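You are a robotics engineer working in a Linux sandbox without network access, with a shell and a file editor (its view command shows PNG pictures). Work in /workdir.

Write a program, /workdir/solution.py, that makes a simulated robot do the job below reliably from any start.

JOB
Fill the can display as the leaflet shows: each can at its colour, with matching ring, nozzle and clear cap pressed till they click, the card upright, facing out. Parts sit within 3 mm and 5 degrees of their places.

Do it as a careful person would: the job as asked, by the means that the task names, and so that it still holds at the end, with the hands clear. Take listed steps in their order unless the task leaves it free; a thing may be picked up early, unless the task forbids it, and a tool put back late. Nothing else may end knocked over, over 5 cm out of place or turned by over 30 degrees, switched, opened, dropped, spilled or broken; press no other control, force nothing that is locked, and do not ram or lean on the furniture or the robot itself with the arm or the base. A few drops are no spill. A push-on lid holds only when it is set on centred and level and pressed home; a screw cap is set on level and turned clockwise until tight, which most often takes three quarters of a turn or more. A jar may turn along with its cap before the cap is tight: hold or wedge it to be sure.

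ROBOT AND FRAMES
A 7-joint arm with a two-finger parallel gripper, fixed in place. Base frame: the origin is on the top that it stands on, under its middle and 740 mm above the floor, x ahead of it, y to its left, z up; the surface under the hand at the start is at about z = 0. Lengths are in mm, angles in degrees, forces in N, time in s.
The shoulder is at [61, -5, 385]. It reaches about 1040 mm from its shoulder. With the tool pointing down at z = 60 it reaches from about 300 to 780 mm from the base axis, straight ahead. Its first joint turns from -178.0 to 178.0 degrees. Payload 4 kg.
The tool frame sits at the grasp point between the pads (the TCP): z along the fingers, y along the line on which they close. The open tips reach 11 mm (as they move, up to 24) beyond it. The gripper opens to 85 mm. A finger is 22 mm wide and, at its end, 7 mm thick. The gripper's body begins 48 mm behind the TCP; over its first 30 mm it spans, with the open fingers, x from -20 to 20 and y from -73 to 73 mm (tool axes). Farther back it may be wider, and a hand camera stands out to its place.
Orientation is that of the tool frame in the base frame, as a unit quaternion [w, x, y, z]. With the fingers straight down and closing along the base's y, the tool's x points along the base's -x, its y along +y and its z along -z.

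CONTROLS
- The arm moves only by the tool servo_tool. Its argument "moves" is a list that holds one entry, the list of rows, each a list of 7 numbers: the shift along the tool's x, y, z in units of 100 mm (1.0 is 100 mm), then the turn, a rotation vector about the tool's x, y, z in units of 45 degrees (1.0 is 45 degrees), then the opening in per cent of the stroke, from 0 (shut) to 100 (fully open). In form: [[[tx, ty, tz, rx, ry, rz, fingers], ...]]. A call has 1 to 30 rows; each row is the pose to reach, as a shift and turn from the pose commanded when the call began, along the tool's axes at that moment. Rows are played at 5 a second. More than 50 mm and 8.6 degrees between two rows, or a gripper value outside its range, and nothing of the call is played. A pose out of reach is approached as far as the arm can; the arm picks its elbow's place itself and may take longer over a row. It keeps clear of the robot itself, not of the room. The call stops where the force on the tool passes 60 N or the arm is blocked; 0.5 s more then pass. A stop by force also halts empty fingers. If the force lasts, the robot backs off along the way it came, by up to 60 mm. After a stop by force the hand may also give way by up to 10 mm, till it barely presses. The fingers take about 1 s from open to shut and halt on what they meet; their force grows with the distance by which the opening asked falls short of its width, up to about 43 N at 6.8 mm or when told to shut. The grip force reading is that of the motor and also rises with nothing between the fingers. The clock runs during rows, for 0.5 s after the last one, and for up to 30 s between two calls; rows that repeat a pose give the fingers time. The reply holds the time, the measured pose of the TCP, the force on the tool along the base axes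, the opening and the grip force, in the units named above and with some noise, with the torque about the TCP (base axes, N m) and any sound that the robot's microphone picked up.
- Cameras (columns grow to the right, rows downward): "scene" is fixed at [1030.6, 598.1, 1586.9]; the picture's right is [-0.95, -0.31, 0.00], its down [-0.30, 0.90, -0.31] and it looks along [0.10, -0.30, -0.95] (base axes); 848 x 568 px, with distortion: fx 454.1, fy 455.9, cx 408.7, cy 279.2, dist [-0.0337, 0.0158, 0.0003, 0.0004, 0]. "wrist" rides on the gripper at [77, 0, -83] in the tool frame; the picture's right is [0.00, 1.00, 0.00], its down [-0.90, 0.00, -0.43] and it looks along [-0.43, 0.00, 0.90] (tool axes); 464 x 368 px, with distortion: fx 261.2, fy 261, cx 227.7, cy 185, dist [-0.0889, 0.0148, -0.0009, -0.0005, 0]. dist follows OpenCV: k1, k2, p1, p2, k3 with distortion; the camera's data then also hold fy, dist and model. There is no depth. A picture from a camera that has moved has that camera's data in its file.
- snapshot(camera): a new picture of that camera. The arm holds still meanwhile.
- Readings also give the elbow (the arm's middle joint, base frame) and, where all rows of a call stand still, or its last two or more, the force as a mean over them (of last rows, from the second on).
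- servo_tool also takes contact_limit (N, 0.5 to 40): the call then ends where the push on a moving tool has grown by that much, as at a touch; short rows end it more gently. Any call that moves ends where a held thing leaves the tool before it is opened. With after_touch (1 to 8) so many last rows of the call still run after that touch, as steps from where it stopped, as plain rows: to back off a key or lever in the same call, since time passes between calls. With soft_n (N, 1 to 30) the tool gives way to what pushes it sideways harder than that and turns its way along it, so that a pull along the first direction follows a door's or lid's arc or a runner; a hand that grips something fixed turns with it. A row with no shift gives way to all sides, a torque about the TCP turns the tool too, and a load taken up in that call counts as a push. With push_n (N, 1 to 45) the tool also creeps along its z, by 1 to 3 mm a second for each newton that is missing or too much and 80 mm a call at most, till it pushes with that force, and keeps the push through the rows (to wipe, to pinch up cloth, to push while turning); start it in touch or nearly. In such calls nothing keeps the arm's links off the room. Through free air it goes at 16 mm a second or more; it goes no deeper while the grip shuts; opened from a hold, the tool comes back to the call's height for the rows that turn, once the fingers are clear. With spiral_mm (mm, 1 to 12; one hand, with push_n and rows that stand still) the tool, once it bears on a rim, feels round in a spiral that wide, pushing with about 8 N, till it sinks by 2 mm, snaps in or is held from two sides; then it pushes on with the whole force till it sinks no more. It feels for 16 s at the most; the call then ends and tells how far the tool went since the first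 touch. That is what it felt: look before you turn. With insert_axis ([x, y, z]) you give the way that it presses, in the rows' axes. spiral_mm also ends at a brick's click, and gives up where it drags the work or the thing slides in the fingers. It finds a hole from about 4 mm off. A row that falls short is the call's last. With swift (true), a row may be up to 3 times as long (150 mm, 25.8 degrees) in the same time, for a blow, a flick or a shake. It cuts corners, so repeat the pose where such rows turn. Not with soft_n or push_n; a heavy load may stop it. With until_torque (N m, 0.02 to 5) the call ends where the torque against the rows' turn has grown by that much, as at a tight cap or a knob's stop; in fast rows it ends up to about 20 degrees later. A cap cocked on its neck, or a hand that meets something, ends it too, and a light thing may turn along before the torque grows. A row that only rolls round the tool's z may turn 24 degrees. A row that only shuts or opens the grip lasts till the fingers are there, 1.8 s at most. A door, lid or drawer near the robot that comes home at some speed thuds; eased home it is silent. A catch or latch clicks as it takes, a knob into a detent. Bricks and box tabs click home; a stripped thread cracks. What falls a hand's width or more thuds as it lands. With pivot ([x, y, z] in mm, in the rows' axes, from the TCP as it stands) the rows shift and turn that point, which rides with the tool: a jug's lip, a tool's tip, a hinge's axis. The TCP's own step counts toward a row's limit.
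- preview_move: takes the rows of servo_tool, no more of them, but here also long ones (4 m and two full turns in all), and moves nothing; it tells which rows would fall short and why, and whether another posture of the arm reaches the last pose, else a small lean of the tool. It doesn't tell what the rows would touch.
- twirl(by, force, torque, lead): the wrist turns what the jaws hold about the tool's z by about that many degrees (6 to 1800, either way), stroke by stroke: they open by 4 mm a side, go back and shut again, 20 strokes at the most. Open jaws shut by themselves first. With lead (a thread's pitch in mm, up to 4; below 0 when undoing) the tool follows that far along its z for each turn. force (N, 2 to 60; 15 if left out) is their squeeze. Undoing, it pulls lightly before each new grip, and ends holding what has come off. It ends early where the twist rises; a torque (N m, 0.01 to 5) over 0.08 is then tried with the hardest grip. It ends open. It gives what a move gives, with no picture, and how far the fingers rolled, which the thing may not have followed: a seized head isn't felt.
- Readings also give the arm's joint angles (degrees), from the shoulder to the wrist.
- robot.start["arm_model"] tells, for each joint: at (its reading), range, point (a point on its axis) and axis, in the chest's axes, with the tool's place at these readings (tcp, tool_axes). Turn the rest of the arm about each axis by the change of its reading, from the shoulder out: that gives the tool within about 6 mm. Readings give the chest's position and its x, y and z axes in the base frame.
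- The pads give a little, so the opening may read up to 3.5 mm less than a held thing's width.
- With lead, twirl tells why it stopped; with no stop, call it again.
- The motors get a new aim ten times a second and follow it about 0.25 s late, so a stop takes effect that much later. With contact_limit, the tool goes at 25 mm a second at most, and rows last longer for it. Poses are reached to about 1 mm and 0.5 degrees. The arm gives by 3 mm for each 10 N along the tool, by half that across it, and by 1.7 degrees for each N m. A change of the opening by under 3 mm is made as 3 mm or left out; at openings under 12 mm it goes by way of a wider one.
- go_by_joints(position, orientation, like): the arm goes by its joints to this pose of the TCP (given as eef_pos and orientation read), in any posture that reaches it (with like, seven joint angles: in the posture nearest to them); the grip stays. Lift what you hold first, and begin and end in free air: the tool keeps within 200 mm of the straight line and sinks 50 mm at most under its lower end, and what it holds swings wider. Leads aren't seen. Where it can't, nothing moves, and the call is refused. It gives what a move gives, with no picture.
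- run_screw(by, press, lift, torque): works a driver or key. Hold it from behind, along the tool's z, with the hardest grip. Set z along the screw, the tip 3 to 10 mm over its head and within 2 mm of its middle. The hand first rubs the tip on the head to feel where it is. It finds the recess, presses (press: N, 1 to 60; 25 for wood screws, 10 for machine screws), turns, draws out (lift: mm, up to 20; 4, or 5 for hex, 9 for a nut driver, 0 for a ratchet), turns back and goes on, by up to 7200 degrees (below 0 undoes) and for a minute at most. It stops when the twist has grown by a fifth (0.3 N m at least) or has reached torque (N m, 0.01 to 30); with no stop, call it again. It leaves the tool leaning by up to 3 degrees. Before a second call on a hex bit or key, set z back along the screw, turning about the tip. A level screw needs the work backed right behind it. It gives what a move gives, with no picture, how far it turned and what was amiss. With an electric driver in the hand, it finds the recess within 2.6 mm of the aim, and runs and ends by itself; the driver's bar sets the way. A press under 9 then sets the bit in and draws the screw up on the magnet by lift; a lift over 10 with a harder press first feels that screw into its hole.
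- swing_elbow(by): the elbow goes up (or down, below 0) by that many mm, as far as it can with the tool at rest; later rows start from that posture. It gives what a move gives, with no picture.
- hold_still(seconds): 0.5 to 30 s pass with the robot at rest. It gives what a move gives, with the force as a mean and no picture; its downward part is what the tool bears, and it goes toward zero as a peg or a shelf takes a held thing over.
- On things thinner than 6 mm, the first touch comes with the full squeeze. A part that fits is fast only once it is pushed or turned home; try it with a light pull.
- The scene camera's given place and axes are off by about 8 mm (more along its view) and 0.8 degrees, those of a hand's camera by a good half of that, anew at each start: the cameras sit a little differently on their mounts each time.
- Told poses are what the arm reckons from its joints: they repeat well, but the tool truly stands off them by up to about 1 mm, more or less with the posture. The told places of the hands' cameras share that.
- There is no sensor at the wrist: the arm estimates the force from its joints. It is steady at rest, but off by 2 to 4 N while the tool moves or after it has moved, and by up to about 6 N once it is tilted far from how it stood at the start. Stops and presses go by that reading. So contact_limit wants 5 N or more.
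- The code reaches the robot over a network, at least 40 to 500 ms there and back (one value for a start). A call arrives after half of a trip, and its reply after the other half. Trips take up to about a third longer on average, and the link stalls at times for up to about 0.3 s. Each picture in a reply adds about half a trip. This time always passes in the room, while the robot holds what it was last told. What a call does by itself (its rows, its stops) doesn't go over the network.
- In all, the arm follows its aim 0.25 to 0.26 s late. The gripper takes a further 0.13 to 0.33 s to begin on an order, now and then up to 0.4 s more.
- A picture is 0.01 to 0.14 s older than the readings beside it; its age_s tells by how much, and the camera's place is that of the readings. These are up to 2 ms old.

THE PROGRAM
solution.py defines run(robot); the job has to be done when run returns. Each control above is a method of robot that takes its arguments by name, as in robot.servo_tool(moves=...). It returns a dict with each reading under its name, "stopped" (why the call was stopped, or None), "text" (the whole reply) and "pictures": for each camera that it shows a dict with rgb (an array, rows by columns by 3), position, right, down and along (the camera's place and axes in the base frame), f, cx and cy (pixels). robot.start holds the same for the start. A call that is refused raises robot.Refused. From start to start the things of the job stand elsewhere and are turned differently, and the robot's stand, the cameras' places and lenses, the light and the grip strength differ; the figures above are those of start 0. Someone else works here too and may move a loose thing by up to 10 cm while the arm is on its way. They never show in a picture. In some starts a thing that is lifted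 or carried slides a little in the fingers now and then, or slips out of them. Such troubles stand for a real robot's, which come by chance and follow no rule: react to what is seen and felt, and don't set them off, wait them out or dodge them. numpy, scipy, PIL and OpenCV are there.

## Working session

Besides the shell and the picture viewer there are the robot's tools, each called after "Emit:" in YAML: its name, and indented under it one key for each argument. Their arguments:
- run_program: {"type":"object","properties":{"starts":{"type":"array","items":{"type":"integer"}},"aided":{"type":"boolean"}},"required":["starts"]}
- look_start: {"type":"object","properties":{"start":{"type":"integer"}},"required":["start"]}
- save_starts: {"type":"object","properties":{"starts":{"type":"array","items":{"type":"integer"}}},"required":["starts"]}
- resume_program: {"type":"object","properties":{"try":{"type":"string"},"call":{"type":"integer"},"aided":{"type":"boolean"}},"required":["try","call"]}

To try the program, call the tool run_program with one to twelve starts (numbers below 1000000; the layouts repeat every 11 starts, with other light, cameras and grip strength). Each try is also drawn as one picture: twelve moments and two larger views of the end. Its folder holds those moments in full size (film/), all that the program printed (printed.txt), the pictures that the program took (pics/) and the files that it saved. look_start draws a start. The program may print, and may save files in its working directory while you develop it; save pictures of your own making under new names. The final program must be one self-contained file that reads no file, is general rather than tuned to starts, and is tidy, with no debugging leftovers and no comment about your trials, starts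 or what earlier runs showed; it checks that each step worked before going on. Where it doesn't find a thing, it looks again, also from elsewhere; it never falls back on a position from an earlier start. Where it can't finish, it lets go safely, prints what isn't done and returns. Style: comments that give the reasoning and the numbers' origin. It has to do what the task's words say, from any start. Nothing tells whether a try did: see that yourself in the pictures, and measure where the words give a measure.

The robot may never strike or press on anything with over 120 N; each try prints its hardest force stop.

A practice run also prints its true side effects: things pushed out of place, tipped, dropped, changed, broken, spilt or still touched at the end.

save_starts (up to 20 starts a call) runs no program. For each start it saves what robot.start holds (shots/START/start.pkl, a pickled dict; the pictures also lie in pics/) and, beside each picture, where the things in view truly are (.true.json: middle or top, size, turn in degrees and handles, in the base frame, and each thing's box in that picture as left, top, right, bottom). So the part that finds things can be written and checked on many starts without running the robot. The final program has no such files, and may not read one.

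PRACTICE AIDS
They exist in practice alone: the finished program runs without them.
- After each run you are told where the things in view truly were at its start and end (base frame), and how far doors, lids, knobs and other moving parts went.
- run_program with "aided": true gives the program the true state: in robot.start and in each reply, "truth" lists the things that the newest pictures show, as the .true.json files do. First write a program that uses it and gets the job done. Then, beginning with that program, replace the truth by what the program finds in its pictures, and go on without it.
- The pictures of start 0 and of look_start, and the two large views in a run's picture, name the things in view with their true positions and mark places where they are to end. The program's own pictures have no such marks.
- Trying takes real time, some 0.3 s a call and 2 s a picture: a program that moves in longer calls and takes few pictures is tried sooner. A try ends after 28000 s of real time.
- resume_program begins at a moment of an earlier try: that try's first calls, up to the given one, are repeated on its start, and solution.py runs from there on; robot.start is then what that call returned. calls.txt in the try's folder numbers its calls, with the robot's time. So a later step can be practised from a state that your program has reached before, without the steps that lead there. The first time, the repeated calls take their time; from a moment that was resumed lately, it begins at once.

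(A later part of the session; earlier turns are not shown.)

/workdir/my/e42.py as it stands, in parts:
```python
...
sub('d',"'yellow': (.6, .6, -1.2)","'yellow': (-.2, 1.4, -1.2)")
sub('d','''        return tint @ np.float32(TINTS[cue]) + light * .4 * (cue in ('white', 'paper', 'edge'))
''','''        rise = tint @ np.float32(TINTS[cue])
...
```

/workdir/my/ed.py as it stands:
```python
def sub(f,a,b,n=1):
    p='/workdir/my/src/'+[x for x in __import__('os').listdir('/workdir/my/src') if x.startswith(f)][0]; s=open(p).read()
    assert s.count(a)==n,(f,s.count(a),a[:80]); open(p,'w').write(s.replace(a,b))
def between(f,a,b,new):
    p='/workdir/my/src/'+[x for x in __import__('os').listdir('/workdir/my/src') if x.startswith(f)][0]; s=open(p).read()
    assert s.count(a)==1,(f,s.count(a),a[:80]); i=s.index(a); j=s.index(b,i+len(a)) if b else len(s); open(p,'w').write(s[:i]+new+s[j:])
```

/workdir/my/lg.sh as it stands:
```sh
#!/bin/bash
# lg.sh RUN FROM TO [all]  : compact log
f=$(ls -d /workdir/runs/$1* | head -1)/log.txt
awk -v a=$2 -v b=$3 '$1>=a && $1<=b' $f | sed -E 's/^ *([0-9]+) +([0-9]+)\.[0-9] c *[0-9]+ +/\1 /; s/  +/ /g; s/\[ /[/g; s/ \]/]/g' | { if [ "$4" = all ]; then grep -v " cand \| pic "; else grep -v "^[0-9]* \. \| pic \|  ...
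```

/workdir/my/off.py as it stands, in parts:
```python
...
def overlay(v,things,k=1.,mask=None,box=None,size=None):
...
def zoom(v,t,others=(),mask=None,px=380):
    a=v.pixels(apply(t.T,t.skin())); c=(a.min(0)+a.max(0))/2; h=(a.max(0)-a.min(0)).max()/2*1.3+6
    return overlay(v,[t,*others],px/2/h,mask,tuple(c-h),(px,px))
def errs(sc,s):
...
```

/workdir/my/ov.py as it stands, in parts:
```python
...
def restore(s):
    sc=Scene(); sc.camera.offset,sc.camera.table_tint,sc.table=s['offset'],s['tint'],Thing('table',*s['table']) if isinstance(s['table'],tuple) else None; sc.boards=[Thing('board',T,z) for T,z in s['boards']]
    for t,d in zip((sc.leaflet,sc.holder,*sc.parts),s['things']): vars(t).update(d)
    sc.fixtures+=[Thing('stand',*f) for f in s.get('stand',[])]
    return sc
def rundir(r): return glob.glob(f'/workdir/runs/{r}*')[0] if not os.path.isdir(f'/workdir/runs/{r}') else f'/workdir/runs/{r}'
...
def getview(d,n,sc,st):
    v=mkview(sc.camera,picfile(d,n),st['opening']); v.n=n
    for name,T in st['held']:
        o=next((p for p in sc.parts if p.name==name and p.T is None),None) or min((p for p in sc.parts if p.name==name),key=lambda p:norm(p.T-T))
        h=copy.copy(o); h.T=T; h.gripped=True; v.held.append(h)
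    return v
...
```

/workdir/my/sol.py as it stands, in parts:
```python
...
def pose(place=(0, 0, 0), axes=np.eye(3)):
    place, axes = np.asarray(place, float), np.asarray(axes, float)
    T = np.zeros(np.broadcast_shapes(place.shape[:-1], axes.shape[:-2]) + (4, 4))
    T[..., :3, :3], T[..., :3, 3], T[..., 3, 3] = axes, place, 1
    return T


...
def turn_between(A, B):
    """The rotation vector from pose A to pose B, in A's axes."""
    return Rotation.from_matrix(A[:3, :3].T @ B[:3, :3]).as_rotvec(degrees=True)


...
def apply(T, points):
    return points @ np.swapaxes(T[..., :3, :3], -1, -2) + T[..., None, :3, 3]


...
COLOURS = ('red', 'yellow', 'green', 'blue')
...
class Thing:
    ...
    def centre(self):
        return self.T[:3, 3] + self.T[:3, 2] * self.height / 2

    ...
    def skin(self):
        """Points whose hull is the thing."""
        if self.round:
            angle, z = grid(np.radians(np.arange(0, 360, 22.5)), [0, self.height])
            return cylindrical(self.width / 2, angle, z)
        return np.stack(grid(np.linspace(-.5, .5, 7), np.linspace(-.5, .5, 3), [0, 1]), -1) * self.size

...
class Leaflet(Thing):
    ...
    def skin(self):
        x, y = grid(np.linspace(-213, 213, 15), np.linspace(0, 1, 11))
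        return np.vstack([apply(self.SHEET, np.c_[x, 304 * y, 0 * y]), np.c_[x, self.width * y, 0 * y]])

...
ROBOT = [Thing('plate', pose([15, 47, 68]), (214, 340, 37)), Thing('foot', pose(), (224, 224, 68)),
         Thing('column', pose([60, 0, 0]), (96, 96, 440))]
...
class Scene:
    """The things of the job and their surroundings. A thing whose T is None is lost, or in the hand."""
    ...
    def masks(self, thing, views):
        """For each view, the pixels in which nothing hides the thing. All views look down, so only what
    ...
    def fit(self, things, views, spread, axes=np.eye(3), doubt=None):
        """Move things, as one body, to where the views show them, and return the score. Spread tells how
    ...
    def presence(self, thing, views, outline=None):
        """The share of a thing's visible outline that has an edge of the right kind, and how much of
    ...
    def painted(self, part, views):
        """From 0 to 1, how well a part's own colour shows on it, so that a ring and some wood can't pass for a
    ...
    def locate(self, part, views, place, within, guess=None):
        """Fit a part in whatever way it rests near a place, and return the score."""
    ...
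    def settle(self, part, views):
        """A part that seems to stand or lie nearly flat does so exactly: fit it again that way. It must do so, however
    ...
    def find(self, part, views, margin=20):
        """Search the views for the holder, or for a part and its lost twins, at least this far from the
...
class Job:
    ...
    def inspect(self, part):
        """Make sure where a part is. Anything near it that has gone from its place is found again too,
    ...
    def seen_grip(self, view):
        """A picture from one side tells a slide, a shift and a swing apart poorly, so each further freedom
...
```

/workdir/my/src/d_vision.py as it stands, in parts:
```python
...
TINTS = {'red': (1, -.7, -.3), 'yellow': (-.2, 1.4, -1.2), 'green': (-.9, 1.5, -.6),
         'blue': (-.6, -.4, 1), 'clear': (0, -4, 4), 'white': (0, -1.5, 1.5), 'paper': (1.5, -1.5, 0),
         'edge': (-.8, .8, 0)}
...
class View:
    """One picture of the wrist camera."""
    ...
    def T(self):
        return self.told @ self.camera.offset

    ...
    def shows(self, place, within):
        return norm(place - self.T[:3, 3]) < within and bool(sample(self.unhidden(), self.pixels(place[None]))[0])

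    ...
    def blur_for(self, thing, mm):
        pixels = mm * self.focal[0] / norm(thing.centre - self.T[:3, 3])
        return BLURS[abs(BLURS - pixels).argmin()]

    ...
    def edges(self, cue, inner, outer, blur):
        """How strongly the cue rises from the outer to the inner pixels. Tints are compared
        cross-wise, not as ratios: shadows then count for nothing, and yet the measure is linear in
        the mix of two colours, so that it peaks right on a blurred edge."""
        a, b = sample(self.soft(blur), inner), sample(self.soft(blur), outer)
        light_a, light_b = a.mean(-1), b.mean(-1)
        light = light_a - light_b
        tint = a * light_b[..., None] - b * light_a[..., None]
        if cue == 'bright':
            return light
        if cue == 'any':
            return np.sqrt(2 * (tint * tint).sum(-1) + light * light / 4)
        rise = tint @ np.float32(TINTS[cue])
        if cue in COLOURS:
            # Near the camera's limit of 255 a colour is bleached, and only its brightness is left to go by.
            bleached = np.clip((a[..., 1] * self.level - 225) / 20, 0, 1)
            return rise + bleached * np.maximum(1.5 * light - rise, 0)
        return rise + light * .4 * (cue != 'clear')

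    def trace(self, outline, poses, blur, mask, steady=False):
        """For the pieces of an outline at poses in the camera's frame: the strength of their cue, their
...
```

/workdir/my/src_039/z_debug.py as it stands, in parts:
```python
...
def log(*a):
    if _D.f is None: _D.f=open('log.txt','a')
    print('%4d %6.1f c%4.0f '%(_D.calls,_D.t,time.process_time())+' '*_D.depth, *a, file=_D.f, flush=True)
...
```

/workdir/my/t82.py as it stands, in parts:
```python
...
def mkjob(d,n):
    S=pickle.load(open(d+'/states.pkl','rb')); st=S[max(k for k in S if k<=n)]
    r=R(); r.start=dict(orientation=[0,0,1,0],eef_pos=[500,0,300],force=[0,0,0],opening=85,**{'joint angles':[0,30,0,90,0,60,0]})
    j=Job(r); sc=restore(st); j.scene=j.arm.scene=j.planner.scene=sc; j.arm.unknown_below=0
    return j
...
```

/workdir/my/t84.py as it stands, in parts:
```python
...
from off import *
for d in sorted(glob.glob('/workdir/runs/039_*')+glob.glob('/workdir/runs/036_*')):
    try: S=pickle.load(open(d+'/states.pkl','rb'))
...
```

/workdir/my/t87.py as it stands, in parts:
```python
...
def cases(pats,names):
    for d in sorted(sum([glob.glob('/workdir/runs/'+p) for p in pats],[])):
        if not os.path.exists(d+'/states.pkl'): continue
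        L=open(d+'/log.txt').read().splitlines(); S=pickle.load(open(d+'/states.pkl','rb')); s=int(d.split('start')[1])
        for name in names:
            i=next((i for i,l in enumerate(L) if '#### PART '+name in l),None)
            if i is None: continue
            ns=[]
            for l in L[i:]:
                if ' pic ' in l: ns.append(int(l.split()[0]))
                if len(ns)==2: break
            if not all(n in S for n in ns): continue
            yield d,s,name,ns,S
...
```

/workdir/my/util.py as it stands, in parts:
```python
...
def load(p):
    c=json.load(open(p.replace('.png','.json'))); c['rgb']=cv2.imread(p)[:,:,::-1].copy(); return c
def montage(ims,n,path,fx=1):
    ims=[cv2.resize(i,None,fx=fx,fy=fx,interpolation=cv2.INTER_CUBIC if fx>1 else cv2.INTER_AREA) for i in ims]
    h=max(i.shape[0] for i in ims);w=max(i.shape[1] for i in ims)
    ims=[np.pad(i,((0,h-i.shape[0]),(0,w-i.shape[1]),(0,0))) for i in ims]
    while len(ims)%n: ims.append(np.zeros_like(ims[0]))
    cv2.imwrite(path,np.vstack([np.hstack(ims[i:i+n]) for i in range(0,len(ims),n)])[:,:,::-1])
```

View /workdir/my/a.png

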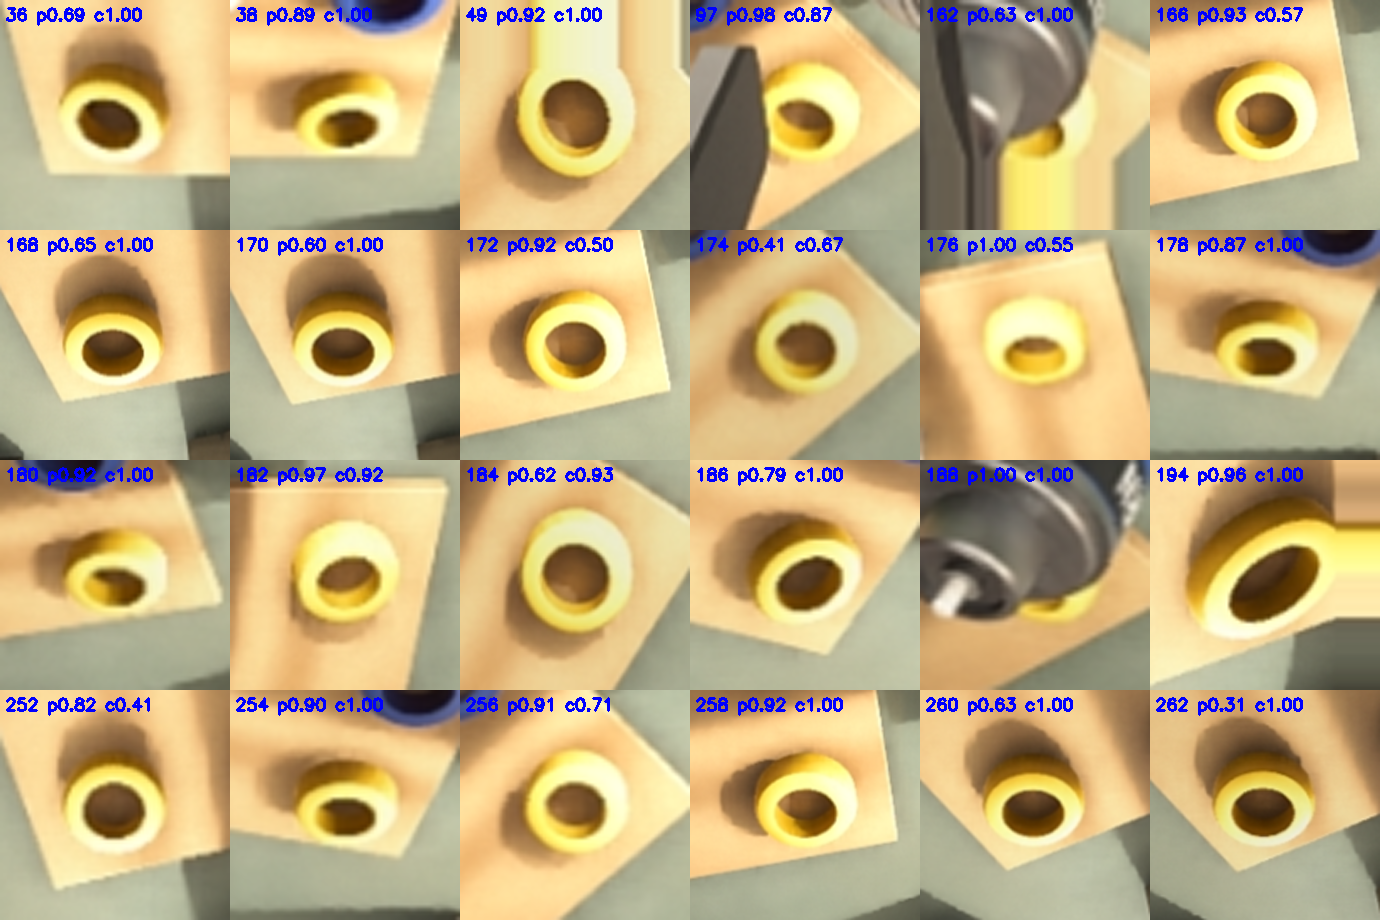

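```bash
cd /workdir/my && cat > e43.py <<'E'
from ed import *
sub('d','''        if cue in COLOURS:
            # Near the camera's limit of 255 a colour is bleached, and only its brightness is left to go by.
''','''        if cue == 'yellow':
            # Near the camera's limit of 255 it is bleached paler than wood, and only its brightness is left to go by.
''')
sub('d',"light * .4 * (cue != 'clear')","light * .4 * (cue in ('white', 'paper', 'edge'))")
E
python e43.py; cat > t89.py <<'E'
from t87 import *
for r in sys.argv[1:]:
    d=rundir(r); S=pickle.load(open(d+'/states.pkl','rb')); L=open(d+'/log.txt').read().splitlines()
    end=int(next(l for l in L if 'SURVEY' in l).split()[0]); st=S[min(k for k in S if k>end)]
    sc=restore(st); sc.fixtures=list(ROBOT); vs=[getview(d,n,sc,S[n]) for n in sorted(S) if n<=end]
    old=[p.centre for p in sc.parts[:8] if p.T is not None]
    Scene.report_candidate=lambda *a:None
    loc=Scene.locate; c=[]
    def l2(s,part,views,*a):
        x=loc(s,part,views,*a); pr=s.presence(part,views)[0]*s.painted(part,views)
        if pr>.25: c.append('%s %s p%.2f'%(part.name,part.centre.round(),pr))
        return x
    Scene.locate=l2
    for p in (sc.parts[1],sc.parts[5]): p.T=None
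    for p in (sc.parts[1],sc.parts[5]): sc.find(p,vs)
    Scene.locate=loc
    print(r,c,[e for e in errs(sc,int(d.split('start')[1])) if 'yellow' in e],flush=True)
E
(python t89.py 040_start92 040_start93 039_start84 039_start81 039_start80 040_start89 040_start88 > o1.txt 2>&1 &); sleep 2
cat > t90.py <<'E'
from t87 import *
new=View.edges
import textwrap,inspect
src=textwrap.dedent(inspect.getsource(new)).replace("cue == 'yellow'","False"); ns_={}; exec(src,vars(sol),ns_); old=ns_['edges']
for d in sorted(glob.glob('/workdir/runs/040_*')+glob.glob('/workdir/runs/039_*')):
    S=pickle.load(open(d+'/states.pkl','rb')); out=[]
    for n,st in sorted(S.items()):
        if st['held'] and 'yellow' in st['held'][0][0]:
            j=mkjob.__wrapped__(d,n) if 0 else Job.__new__(Job); j.scene=restore(st); v=getview(d,n,j.scene,st); g=inv(v.tool)@v.held[0].T; r=[]
            for f,w in ((old,(.6,.6,-1.2)),(new,(-.2,1.4,-1.2))):
                View.edges=f; sol.TINTS['yellow']=w; r.append(norm(apply(j.seen_grip(v)-g,v.held[0].skin()),axis=1).mean())
            if max(r)>0.01: out.append('%d %s %.1f/%.1f'%(n,st['held'][0][0][7:],*r))
    print(d[-11:],out,flush=True)
E
python t90.py; cat o1.txt
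```

```text
039_start76 []
039_start77 []
039_start78 ['166 can 6.7/6.7', '168 can 0.0/17.3']
039_start79 []
039_start80 []
039_start81 []
039_start82 []
039_start83 []
039_start84 []
039_start85 []
039_start86 []
039_start87 []
040_start88 []
040_start89 []
040_start90 []
040_start91 []
040_start92 ['151 can 6.4/6.1', '153 can 0.0/8.7', '157 can 0.0/13.3']
040_start93 ['166 can 8.2/7.8', '168 can 12.1/3.0']
040_start94 []
040_start95 []
040_start96 []
040_start97 []
040_start98 ['164 ring 3.0/3.0']
040_start99 []
040_start92 ['yellow can [ 820. -100.   73.] p0.73', 'yellow ring [337. 194.  15.] p0.83'] []
040_start93 ['yellow can [ 889. -305.   63.] p0.80', 'yellow ring [383. 117.  14.] p0.92'] []
```

```bash
cd /workdir/my && cat o1.txt; for a in "039_start78 160 175" "040_start93 160 175"; do W=170 ./lg.sh $a | grep "grip\|took\|place\|insert\|leave"; done; cat > t91.py <<'E'
from t87 import *
ims=[]
for r,ns in (('039_start78',(166,168)),('040_start92',(151,153,155,157)),('040_start93',(166,168))):
    d=rundir(r); S=pickle.load(open(d+'/states.pkl','rb'))
    for n in ns:
        st=S[n]; j=Job.__new__(Job); j.scene=restore(st); v=getview(d,n,j.scene,st); h=v.held[0]; g0=inv(v.tool)@h.T
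        g=j.seen_grip(v); h.T=v.tool@g
        im=overlay(v,[h],1.7,None,(130,140),(350,390)); cv2.putText(im,'%s %d %s'%(r[-2:],n,g[:3,3]),(5,20),0,.55,(0,0,255),2); ims.append(im); print(r,n,g0[:3,3],g[:3,3],turn_between(g0,g))
montage(ims,4,'a.png')
E
python t91.py
```

```text
040_start92 ['yellow can [ 820. -100.   73.] p0.73', 'yellow ring [337. 194.  15.] p0.83'] []
040_start93 ['yellow can [ 889. -305.   63.] p0.80', 'yellow ring [383. 117.  14.] p0.92'] []
039_start84 ['yellow can [363. -72.  63.] p0.82', 'yellow ring [224. 549.  15.] p0.90'] []
039_start81 ['yellow can [ 821. -101.   72.] p0.68', 'yellow can [352. 240.  21.] p0.40', 'yellow ring [337. 192.  14.] p0.96'] []
039_start80 ['yellow can [776. -70.  72.] p0.82', 'yellow can [304. 295.  21.] p0.51', 'yellow ring [266. 263.  14.] p0.96'] []
040_start89 ['yellow can [ 874. -148.   72.] p0.82', 'yellow can [447. 120.  30.] p0.26', 'yellow ring [414.  88.  14.] p0.97'] ['yellow ring [-0.7 -0.3  0.5] dt10 dy0']
160 took [-29. 0. 90.8] pitch 160.0
164 gripfit [0. 0.] p0 s[522.] | [0. -7.3] p0 s[592.] | [-1. 7.9] p0 s[436.] | [-1.9 -5.9] p2 s[630.]
164 grip [-29. 0. 90.8] pitch 160.0 yellow can [685.6 49.5 137.7] t0 y139 
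164 > insert yellow can
166 gripfit [0. -0.] p0 s[543.] | [0. -6.7] p0 s[639.] | [1.4 -5.7] p0 s[579.] | [-1.6 -5.4] p2 s[645.]
168 gripfit [0. -0.] p0 s[525.] | [-0. -4.7] p0 s[593.] | [-1. 0.4] p0 s[577.] | [-3. 5.6] p2 s[529.]
168 grip [-29. 0. 90.8] pitch 160.0 yellow can [686.4 49. 104.5] t0 y139 
170 > leave yellow can True
166 gripfit [0. 0.] p0 s[451.] | [-0. -14.7] p0 s[502.] | [1.1 -5.9] p-0 s[487.] | [-1.5 -2.3] p-0 s[590.]
166 grip [-42.2 -0. 84.6] pitch 150.0 yellow can [589. 72.7 137.1] t0 y157 
166 > insert yellow can
168 gripfit [-0. 0.] p0 s[430.] | [-0. -14.7] p0 s[478.] | [-1.9 -2.5] p0 s[573.] | [-0.8 -2.2] p-1 s[610.]
170 gripfit [0. 0.] p0 s[455.] | [-0. -14.7] p0 s[497.] | [-2.4 -2.] p-0 s[568.] | [-1.6 -2.2] p-0 s[592.]
170 grip [-42.2 0. 84.6] pitch 150.0 yellow can [588.4 73. 104.2] t0 y157 
172 > leave yellow can True
039_start78 166 [-29.   -0.   90.8] [-31.3  -0.   97. ] [0. 0. 0.]
039_start78 168 [-24.3  -0.   86.5] [-30.2  -0.  102.8] [0. 0. 0.]
040_start92 151 [-14.7   0.   89.9] [-9.   0.  87.6] [0. 0. 0.]
040_start92 153 [-5.8 -0.  81.6] [-7.3 -0.  90.1] [0. 0. 0.]
040_start92 155 [-8.9  0.  87.5] [-8.9  0.  87.5] [0. 0. 0.]
040_start92 157 [-7.8 -0.  86.6] [-10.1  -0.   99.7] [0. 0. 0.]
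040_start93 166 [-42.2   0.   84.6] [-42.2   0.   84.6] [0. 0. 0.]
040_start93 168 [-42.2   0.   84.6] [-41.6   0.   87.6] [ 0.  0. -0.]
```

View /workdir/my/a.png

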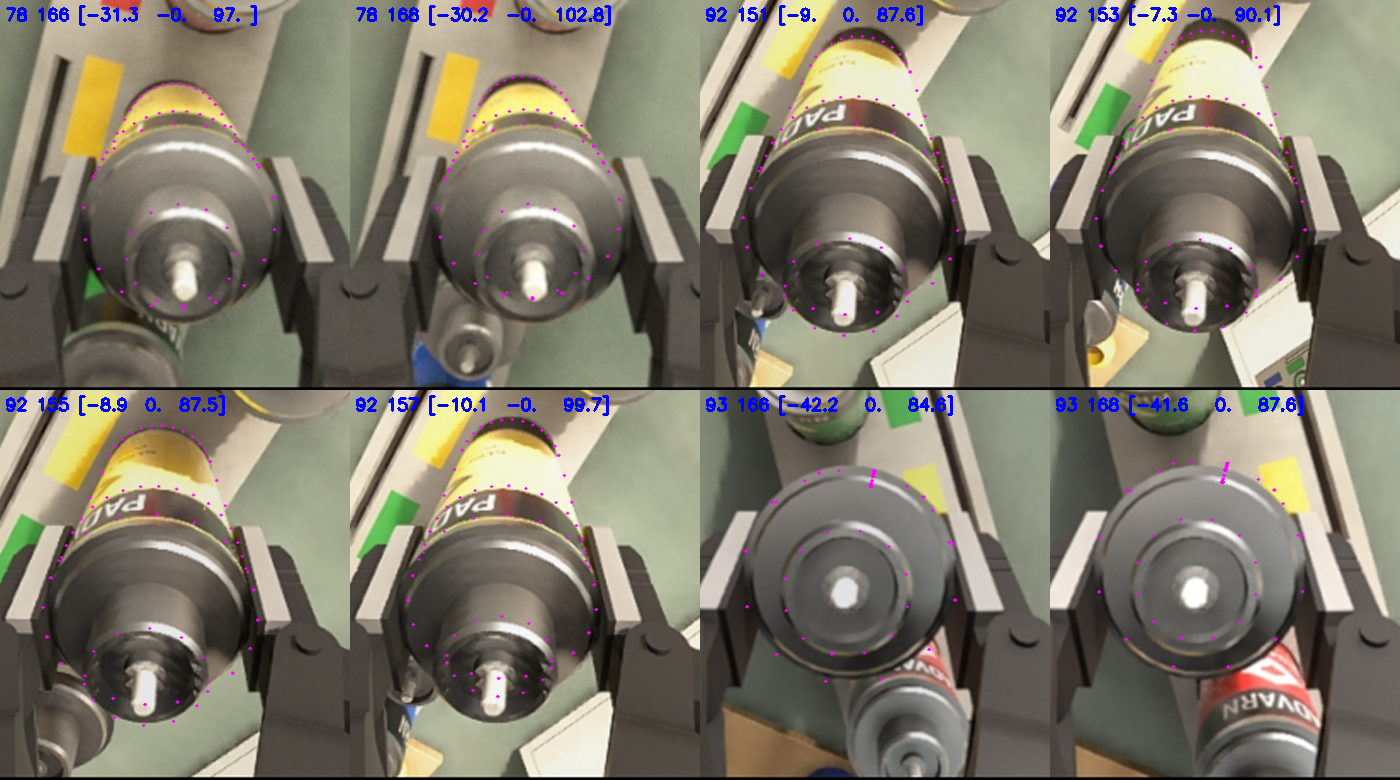

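```bash
cd /workdir/my && cat > t92.py <<'E'
from t87 import *
d=rundir('040_start92'); S=pickle.load(open(d+'/states.pkl','rb'))
sc=restore(S[139]); p=sc.parts[1]; G=lambda n:getview(d,n,sc,S[n])
sc.locate(p,[G(137),G(139)],p.centre,20,p.T); sc.settle(p,[G(137),G(139)]); print(p.centre); vs=[]
for n in (142,145):
    vs.append(G(n)); sc.fit([p], vs, [1.5, 1.5, 0, 0, 0, 1.5], doubt=[2, 2, 0, 0, 0, 2]); print(p.centre,sc.presence(p,vs[-1:]))
E
python t92.py; W=150 ./lg.sh 040_start93 545 563 all | grep -v gripfit; W=150 ./lg.sh 040_start89 10 60 | grep -v "SURVEY [^c]"; grep "cand card" ../runs/040_start89/log.txt | cut -c1-100 | head -30
```

```text
[ 820.4 -100.9   70.5]
[ 822.5 -101.    70.5] (np.float32(0.5936449), np.float32(1.0))
[ 818.7 -100.2   70.5] (np.float32(0.17323178), np.float32(1.0))
545 . servo 2 [418.5 195.6 35.8] F [-1.4 0.5 2.1] op 14.8 g 37.1 q 
545 took [7.8 0. 26.9] pitch -170.0
546 . servo 7 [418.5 195.9 180.8] F [-0.8 1.2 2.] op 14.8 g 36.6 q 
546 > deliver nozzle True
546 bring True [585.9 72.6 153.8] lean10 head-173 q [8. 48. 0. 72. -0. 70. -0.]
547 . go_by [419.1 194.5 231.2] F [-0.6 1.4 1.2] op 14.8 g 36.6 q [27 32 0 99 -1 59 -5] 
548 . go_by [586. 72.4 206.1] F [-0.1 1.5 1.4] op 14.8 g 36.6 q [8 48 0 72 0 71 0] 
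549 grip [7.8 0. 26.9] pitch -170.0 nozzle [588.4 72.3 186.6] t0 y-172 
549 display True holder [622.1 49.9 15.] t0 y-8 pres 1.00 0.36
549 > insert nozzle
550 . servo 4 [585.9 72.3 172.9] F [-0.3 -0.2 0.8] op 14.8 g 36.8 q 
551 grip [7.8 0. 26.9] pitch -170.0 nozzle [588.4 72.3 153.5] t0 y-172 
551 display True holder [622.2 50. 15.] t0 y-8 pres 1.00 0.19
552 . servo 3 [585.9 72.3 173.] F [-0.4 -0.3 0.7] op 14.8 g 36.4 q 
553 . servo 9 T [586.3 72.2 158.8] F [-1.1 0. 1.9] op 14.8 g 36.7 q stopped in row 6: the force on the tool changed by as much as was asked; the comma
554 . servo 3 [586.4 72.2 158.8] F [-1.1 0. 1.6] op 14.8 g 36.4 q 
555 . servo 3 [585.9 72.7 158.] F [-1.3 -0.2 4.5] op 14.8 g 36.5 q 
556 . servo 3 [586.4 72.9 157.3] F [-2.4 -0.6 8.] op 14.8 g 37.2 q 
557 . servo 3 [586.5 72.7 155.8] F [-2.2 -0. 10.4] op 14.8 g 36.7 q 
558 . servo 3 [585.8 72.4 155.2] F [-2.2 0.8 14.] op 14.8 g 36.9 q 
559 . servo 3 [586.5 72.5 153.2] F [-2.5 0.8 15.8] op 14.8 g 36.7 q snap
560 . servo 3 [586.1 72.3 153.4] F [0.5 0.6 4.1] op 14.8 g 36.9 q 
560 pressed True
560 > leave nozzle True
561 . servo 2 [586.1 72.3 153.3] F [0.4 0.2 3.5] op 27.0 g 0.1 q 
562 . servo 4 [586.1 72.1 203.2] F [-1.2 0. 0.5] op 27.0 g 0.0 q 
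563 display True holder [622.2 50. 15.] t0 y-8 pres 1.00 0.36
563 #### PART nozzle green
563 > pick nozzle
13 leaflet [133.3 132.3 131.9 132.7 71.3 132.1] [495.4 -120.8]
25 find []
35 offset [4.3 -1.8 8.1] [0.2 0.1 -0.2] holder [682.3 89.3 15.] t0 y124 
43 find ['red can [805.9 -216.2 70.5] t0 y-2 ']
43 find ['yellow can [873.9 -147.6 70.5] t0 y-0 ']
43 find ['green can [655.4 -75.6 22.5] t90 y-137 ']
43 find ['blue can [787. -94.2 70.5] t0 y2 ']
43 find ['card None']
43 find ['red ring [505.6 249.1 14.] t0 y-1 ']
43 find ['yellow ring [414.7 87.6 14.] t0 y-0 ']
43 find ['green ring [571.1 284.6 14.] t0 y-1 ']
43 find ['blue ring [455.3 196. 14.] t0 y0 ']
43 find ['cap [467.7 405.9 27.5] t0 y1 ', 'cap [275.4 97.5 19.5] t0 y0 ', 'cap [298.1 317.2 19.5] t0 y-1 ', 'cap [407.1 345. 27.5] t0 y6 ']
43 find ['nozzle [471.6 275.1 16.] t0 y-0 ', 'nozzle [417.3 220.6 16.] t0 y1 ', 'nozzle [362.8 166. 16.] t0 y0 ', 'nozzle [526.2 329.4 16.] t0 y0 ']
45 find ['red can [805.9 -216.3 70.5] t0 y-1 ']
45 find ['yellow can [873.9 -147.6 70.5] t0 y1 ']
45 find ['green can [655.3 -75.6 22.5] t90 y-137 ']
45 find ['blue can [787. -94.2 70.5] t0 y-2 ']
45 find ['card None']
45 find ['red ring [505.6 249. 14.] t0 y-2 ']
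45 find ['yellow ring [414.7 87.8 14.] t0 y0 ']
45 find ['green ring [571.1 284.6 14.] t0 y-2 ']
45 find ['blue ring [455.3 196. 14.] t0 y0 ']
45 find ['cap [275.8 97.8 19.5] t0 y-1 ', 'cap [467.6 405.9 27.5] t0 y-2 ', 'cap [298.2 317.3 19.5] t0 y1 ', 'cap [407.1 345. 27.5] t0 y-5 ']
45 find ['nozzle [417.1 220.4 16.] t0 y-2 ', 'nozzle [471.6 275. 16.] t0 y-2 ', 'nozzle [362.8 166.2 16.] t0 y-0 ', 'nozzle [526.1 329.4 16.] t0 y-0 '
45 > search card
51 find ['card None']
55 find ['card [292.5 545.1 2.] t90 y47 ']
55 SURVEY cap [275.8 97.8 19.5] t0 y-1 
55 SURVEY cap [467.6 405.9 27.5] t0 y-2 
55 SURVEY cap [298.2 317.3 19.5] t0 y1 
55 SURVEY cap [407.1 345. 27.5] t0 y-5 
55 SURVEY card [292.5 545.1 2.] t90 y47 
55 #### PART green can green
55 > pick green can
56 > inspect green can
  43  118.3 c  23      cand card [888. -53.  39.] t12 s928 p0.33 v3.1
  43  118.3 c  25      cand card [878. -51.  48.] t7 s990 p0.37 v4.0
  43  118.3 c  25      cand card [495. 381.  43.] t6 s665 p0.38 v4.0
  45  155.8 c  54      cand card [881. -61.  50.] t3 s1130 p0.66 v3.9
  45  155.8 c  55      cand card [880. -59.  45.] t10 s1100 p0.50 v3.1
  45  155.8 c  55      cand card [ 50. 254.  37.] t8 s281 p0.34 v1.9
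  45  155.8 c  56      cand card [881. -51.  43.] t5 s975 p0.33 v4.0
  45  155.8 c  57      cand card [494. 381.  40.] t6 s654 p0.38 v4.0
  51  198.6 c  77       cand card [ 75. 257.  33.] t11 s215 p0.44 v1.7
  55  207.0 c  78       cand card [ 50. 155.  33.] t9 s92 p0.39 v1.7
  55  207.0 c  78       cand card [ 37. 315.  34.] t1 s207 p0.54 v1.1
  55  207.0 c  78       cand card [ 70. 349.  35.] t1 s196 p0.52 v1.0
  55  207.0 c  78       cand card [293. 546.   6.] t70 s186 p1.00 v1.6
 511 1045.3 c 104        cand card [272. 557.  32.] t4 s339 p0.44 v1.3
 511 1045.3 c 104        cand card [149. 444.  30.] t3 s391 p0.56 v1.4
 518 1062.6 c 105         cand card [294. 574.  36.] t1 s603 p0.33 v3.0
 527 1084.7 c 108         cand card [291. 574.  37.] t6 s800 p0.36 v3.7
 531 1094.0 c 110         cand card [ 64. 347.  42.] t15 s869 p0.50 v4.0
 531 1094.0 c 110         cand card [117. 396.  41.] t11 s856 p0.34 v3.7
 535 1102.3 c 112         cand card [ 44. 345.  37.] t8 s588 p0.60 v3.7
 535 1102.3 c 113         cand card [ 46. 227.  37.] t9 s301 p0.32 v3.0
 535 1102.3 c 113         cand card [257. 544.  33.] t4 s489 p0.43 v2.9
 539 1112.8 c 115         cand card [-34. 256.  32.] t6 s813 p0.72 v3.0
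 539 1112.8 c 116         cand card [-34. 255.  33.] t5 s810 p0.73 v3.0
 539 1112.8 c 116         cand card [  3. 290.  39.] t7 s957 p0.42 v3.8
 539 1112.8 c 116         cand card [ 47. 227.  38.] t10 s324 p0.31 v3.0
 539 1112.8 c 116         cand card [194. 473.  36.] t2 s569 p0.36 v3.8
 539 1112.8 c 117         cand card [-11. 293.  32.] t8 s849 p0.67 v2.8
 544 1125.5 c 118         cand card [-10. 269.  38.] t10 s816 p0.60 v2.9
 544 1125.5 c 119         cand card [ 50. 221.  42.] t8 s246 p0.46 v2.0
```

```bash
cd /workdir/my && W=150 ./lg.sh 040_start89 505 830 | grep -v "gripfit\|display\|> insert\|> leave\|> deliver\|place \|grip \[" | head -90
```

```text
505 #### PART cap green
505 > pick cap
506 > inspect cap
511 > find_again card
511 find ['card None']
511 > search card
518 find ['card None']
523 find ['card None']
527 find ['card None']
531 find ['card None']
535 find ['card None']
539 find ['card None']
544 find ['card None']
548 find ['card None']
552 find ['card [318.8 294.8 10.] t90 y62 ']
555 = cap [406.1 345.6 27.5] t0 y-5 pres [0.91, 0.91]
555 take c0.2 [406.1 345.6 42.8] lean0 head-139 q [45. 48. 0. 98. -0. 34. -4.]
563 took [0.1 0. 35.] pitch -179.9
564 bring True [647.8 108.9 143.5] lean0 head-191 q [10. 48. 0. 67. -0. 65. -22.]
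566 !! TROUBLE the cap slipped out of the fingers
566 > pick cap
567 > inspect cap
567 > search cap
573 find ['cap [467.6 405.9 27.5] t0 y-2 ', 'cap [597.3 247.8 29.3] t12 y-7 ']
583 = cap [597.8 250.5 27.7] t167 y180 pres [0.77, 0.2, 0.9, 0.92]
583 take c14.5 [590.8 257.9 35.3] lean37 head-47 q [44. 61. 0. 81. 50. 52. 52.]
588 !! TROUBLE the cap is no longer where it was
589 > pick cap
590 > inspect cap
594 = cap [597.5 250.6 27.2] t165 y178 pres [0.45, 0.83]
594 take c14.6 [588.2 259.2 33.7] lean45 head-223 q [48. 63. 0. 84. -119. -54. 43.]
605 took [20.8 0. 3.7] pitch -59.7
606 bring False [472.9 261.8 44.8] lean30 head-148 q [32. 65. 0. 58. 0. 87. 0.]
608 REFUSED go_by_joints it found no way there; nothing moved
613 > set_down cap
617 > pick cap
618 > inspect cap
630 > find_again card
630 find ['card None']
630 > search card
636 find ['card None']
640 find ['card None']
644 find ['card None']
648 find ['card None']
652 find ['card None']
656 find ['card None']
660 find ['card None']
664 find ['card None']
669 find ['card [356.7 326.4 2.] t90 y38 ']
672 = cap [470.7 258. 31.2] t90 y-57 pres [1.0, 1.0, 0.98, 0.94]
672 take c8.4 [455. 247.9 42.9] lean30 head-147 q [32. 45. 0. 132. 1. -28. -0.]
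681 took [26.5 -0. 28.9] pitch -120.1
682 bring False [455.7 209.8 45.4] lean60 head-241 q [-3. 66. 0. 87. -49. 76. -24.]
686 > set_down cap
687 !! TROUBLE the cap slipped out of the fingers
687 > pick cap
688 > inspect cap
688 > search cap
696 find ['cap [467.6 405.9 27.5] t0 y-2 ', 'cap [457.3 231.9 27.5] t0 y-1 ']
700 > find_again card
700 find ['card None']
700 > search card
706 find ['card None']
710 find ['card None']
714 find ['card None']
718 find ['card None']
722 find ['card None']
727 find ['card None']
731 find ['card None']
735 find ['card None']
740 find ['card None']
745 find ['card None']
752 find ['card [908.5 -89. 40.5] t0 y135 ']
755 = cap [457.6 231.9 27.5] t0 y-1 pres [0.85, 1.0]
755 take c0.2 [457.6 231.9 42.8] lean0 head-148 q [30. 46. 0. 104. -0. 30. 2.]
763 took [0.4 0. 34.8] pitch -179.9
764 bring True [647.4 109. 143.3] lean0 head-191 q [10. 48. 0. 67. -0. 65. -22.]
776 pressed True
779 #### PART cap blue
779 > pick cap
780 > inspect cap
785 = cap [467.4 406.5 27.5] t0 y2 pres [0.78, 0.89]
785 take c0.2 [467.4 406.5 42.8] lean0 head-129 q [45. 56. 0. 78. 0. 46. 6.]
793 took [0.2 -0. 34.9] pitch 180.0
794 bring True [607.6 168.7 143.4] lean0 head-191 q [17. 45. 0. 74. 0. 61. -28.]
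804 #### PART card None
804 > pick card
805 > inspect card
811 = card [908.4 -88.2 40.5] t0 y135 pres [0.93, 0.91]
811 take c12.5 [902.5 -82.3 72.3] lean40 head-225 q [5. 78. 0. 33. 41. 49. -72.]
```

```bash
cd /workdir/my && cat > t93.py <<'E'
from t87 import *
d=rundir('040_start89'); S=pickle.load(open(d+'/states.pkl','rb'))
sc=restore(S[760]if 760 in S else S[max(k for k in S if k<780)]); c=sc.card; ims=[]
def show(T,ns,lim=4):
    c.T=T; vs=[getview(d,n,sc,S[n]) for n in ns if n in S]
    vs=sorted([v for v in vs if v.shows(c.centre,900)],key=lambda v:norm(v.T[:3,3]-c.centre))[:lim]
    for v in vs:
        im=zoom(v,c,px=280); cv2.putText(im,'%d p%.2f v%.1f c%.2f'%(v.n,*sc.presence(c,[v]),sc.painted(c,[v])),(5,20),0,.55,(0,0,255),2); ims.append(im)
    while len(ims)%5: ims.append(np.zeros((280,280,3),np.uint8))
show(c.T,range(46),5)
for n,r in ((56,range(46,56)),(556,range(541,553)),(673,range(657,670))):
    k=min(k for k in S if k>=n); show(S[k]['things'][-1]['T'],r,5)
montage(ims,5,'a.png')
d=rundir('040_start92'); S=pickle.load(open(d+'/states.pkl','rb')); sc=restore(S[145]); p=sc.parts[1]; vs=[getview(d,n,sc,S[n]) for n in (142,145)]
ims=[]
for x,y in ((818.7,-100.2),(821,-100.7),(823,-101)):
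    p.T=pose([x,y,8]); ims.append(zoom(vs[1],p,px=460))
montage(ims,3,'b.png')
for x in np.arange(817,826):
    p.T=pose([x,-100.2-(x-818.7)*.2,8]); print(x,[[int((np.arcsinh(s/.08)*l*sh).sum()) for s,l,sh in v.trace(p.outline,(inv(v.T)@p.T)[None],v.blur_for(p,.6),m)] for v,m in zip(vs,sc.masks(p,vs))])
E
python t93.py
```

```text
817 [[49, -48, 64, 25, 53], [-14, 151, 197, 18, 111]]
818 [[40, 58, 79, 34, 58], [16, 121, 221, 36, 93]]
819 [[41, 62, 105, 54, 47], [88, 17, 240, 49, 121]]
820 [[88, -44, 142, 73, 44], [177, -129, 244, 51, 159]]
821 [[97, -118, 166, 59, 58], [151, -159, 248, 35, 223]]
822 [[127, -41, 168, 59, 72], [18, 66, 229, 23, 184]]
823 [[94, 8, 139, 62, 75], [80, 22, 196, -10, 151]]
824 [[29, 0, 99, 50, 63], [-27, -17, 174, -35, 127]]
825 [[4, -59, 84, 41, 54], [-31, -25, 147, -24, 83]]
```

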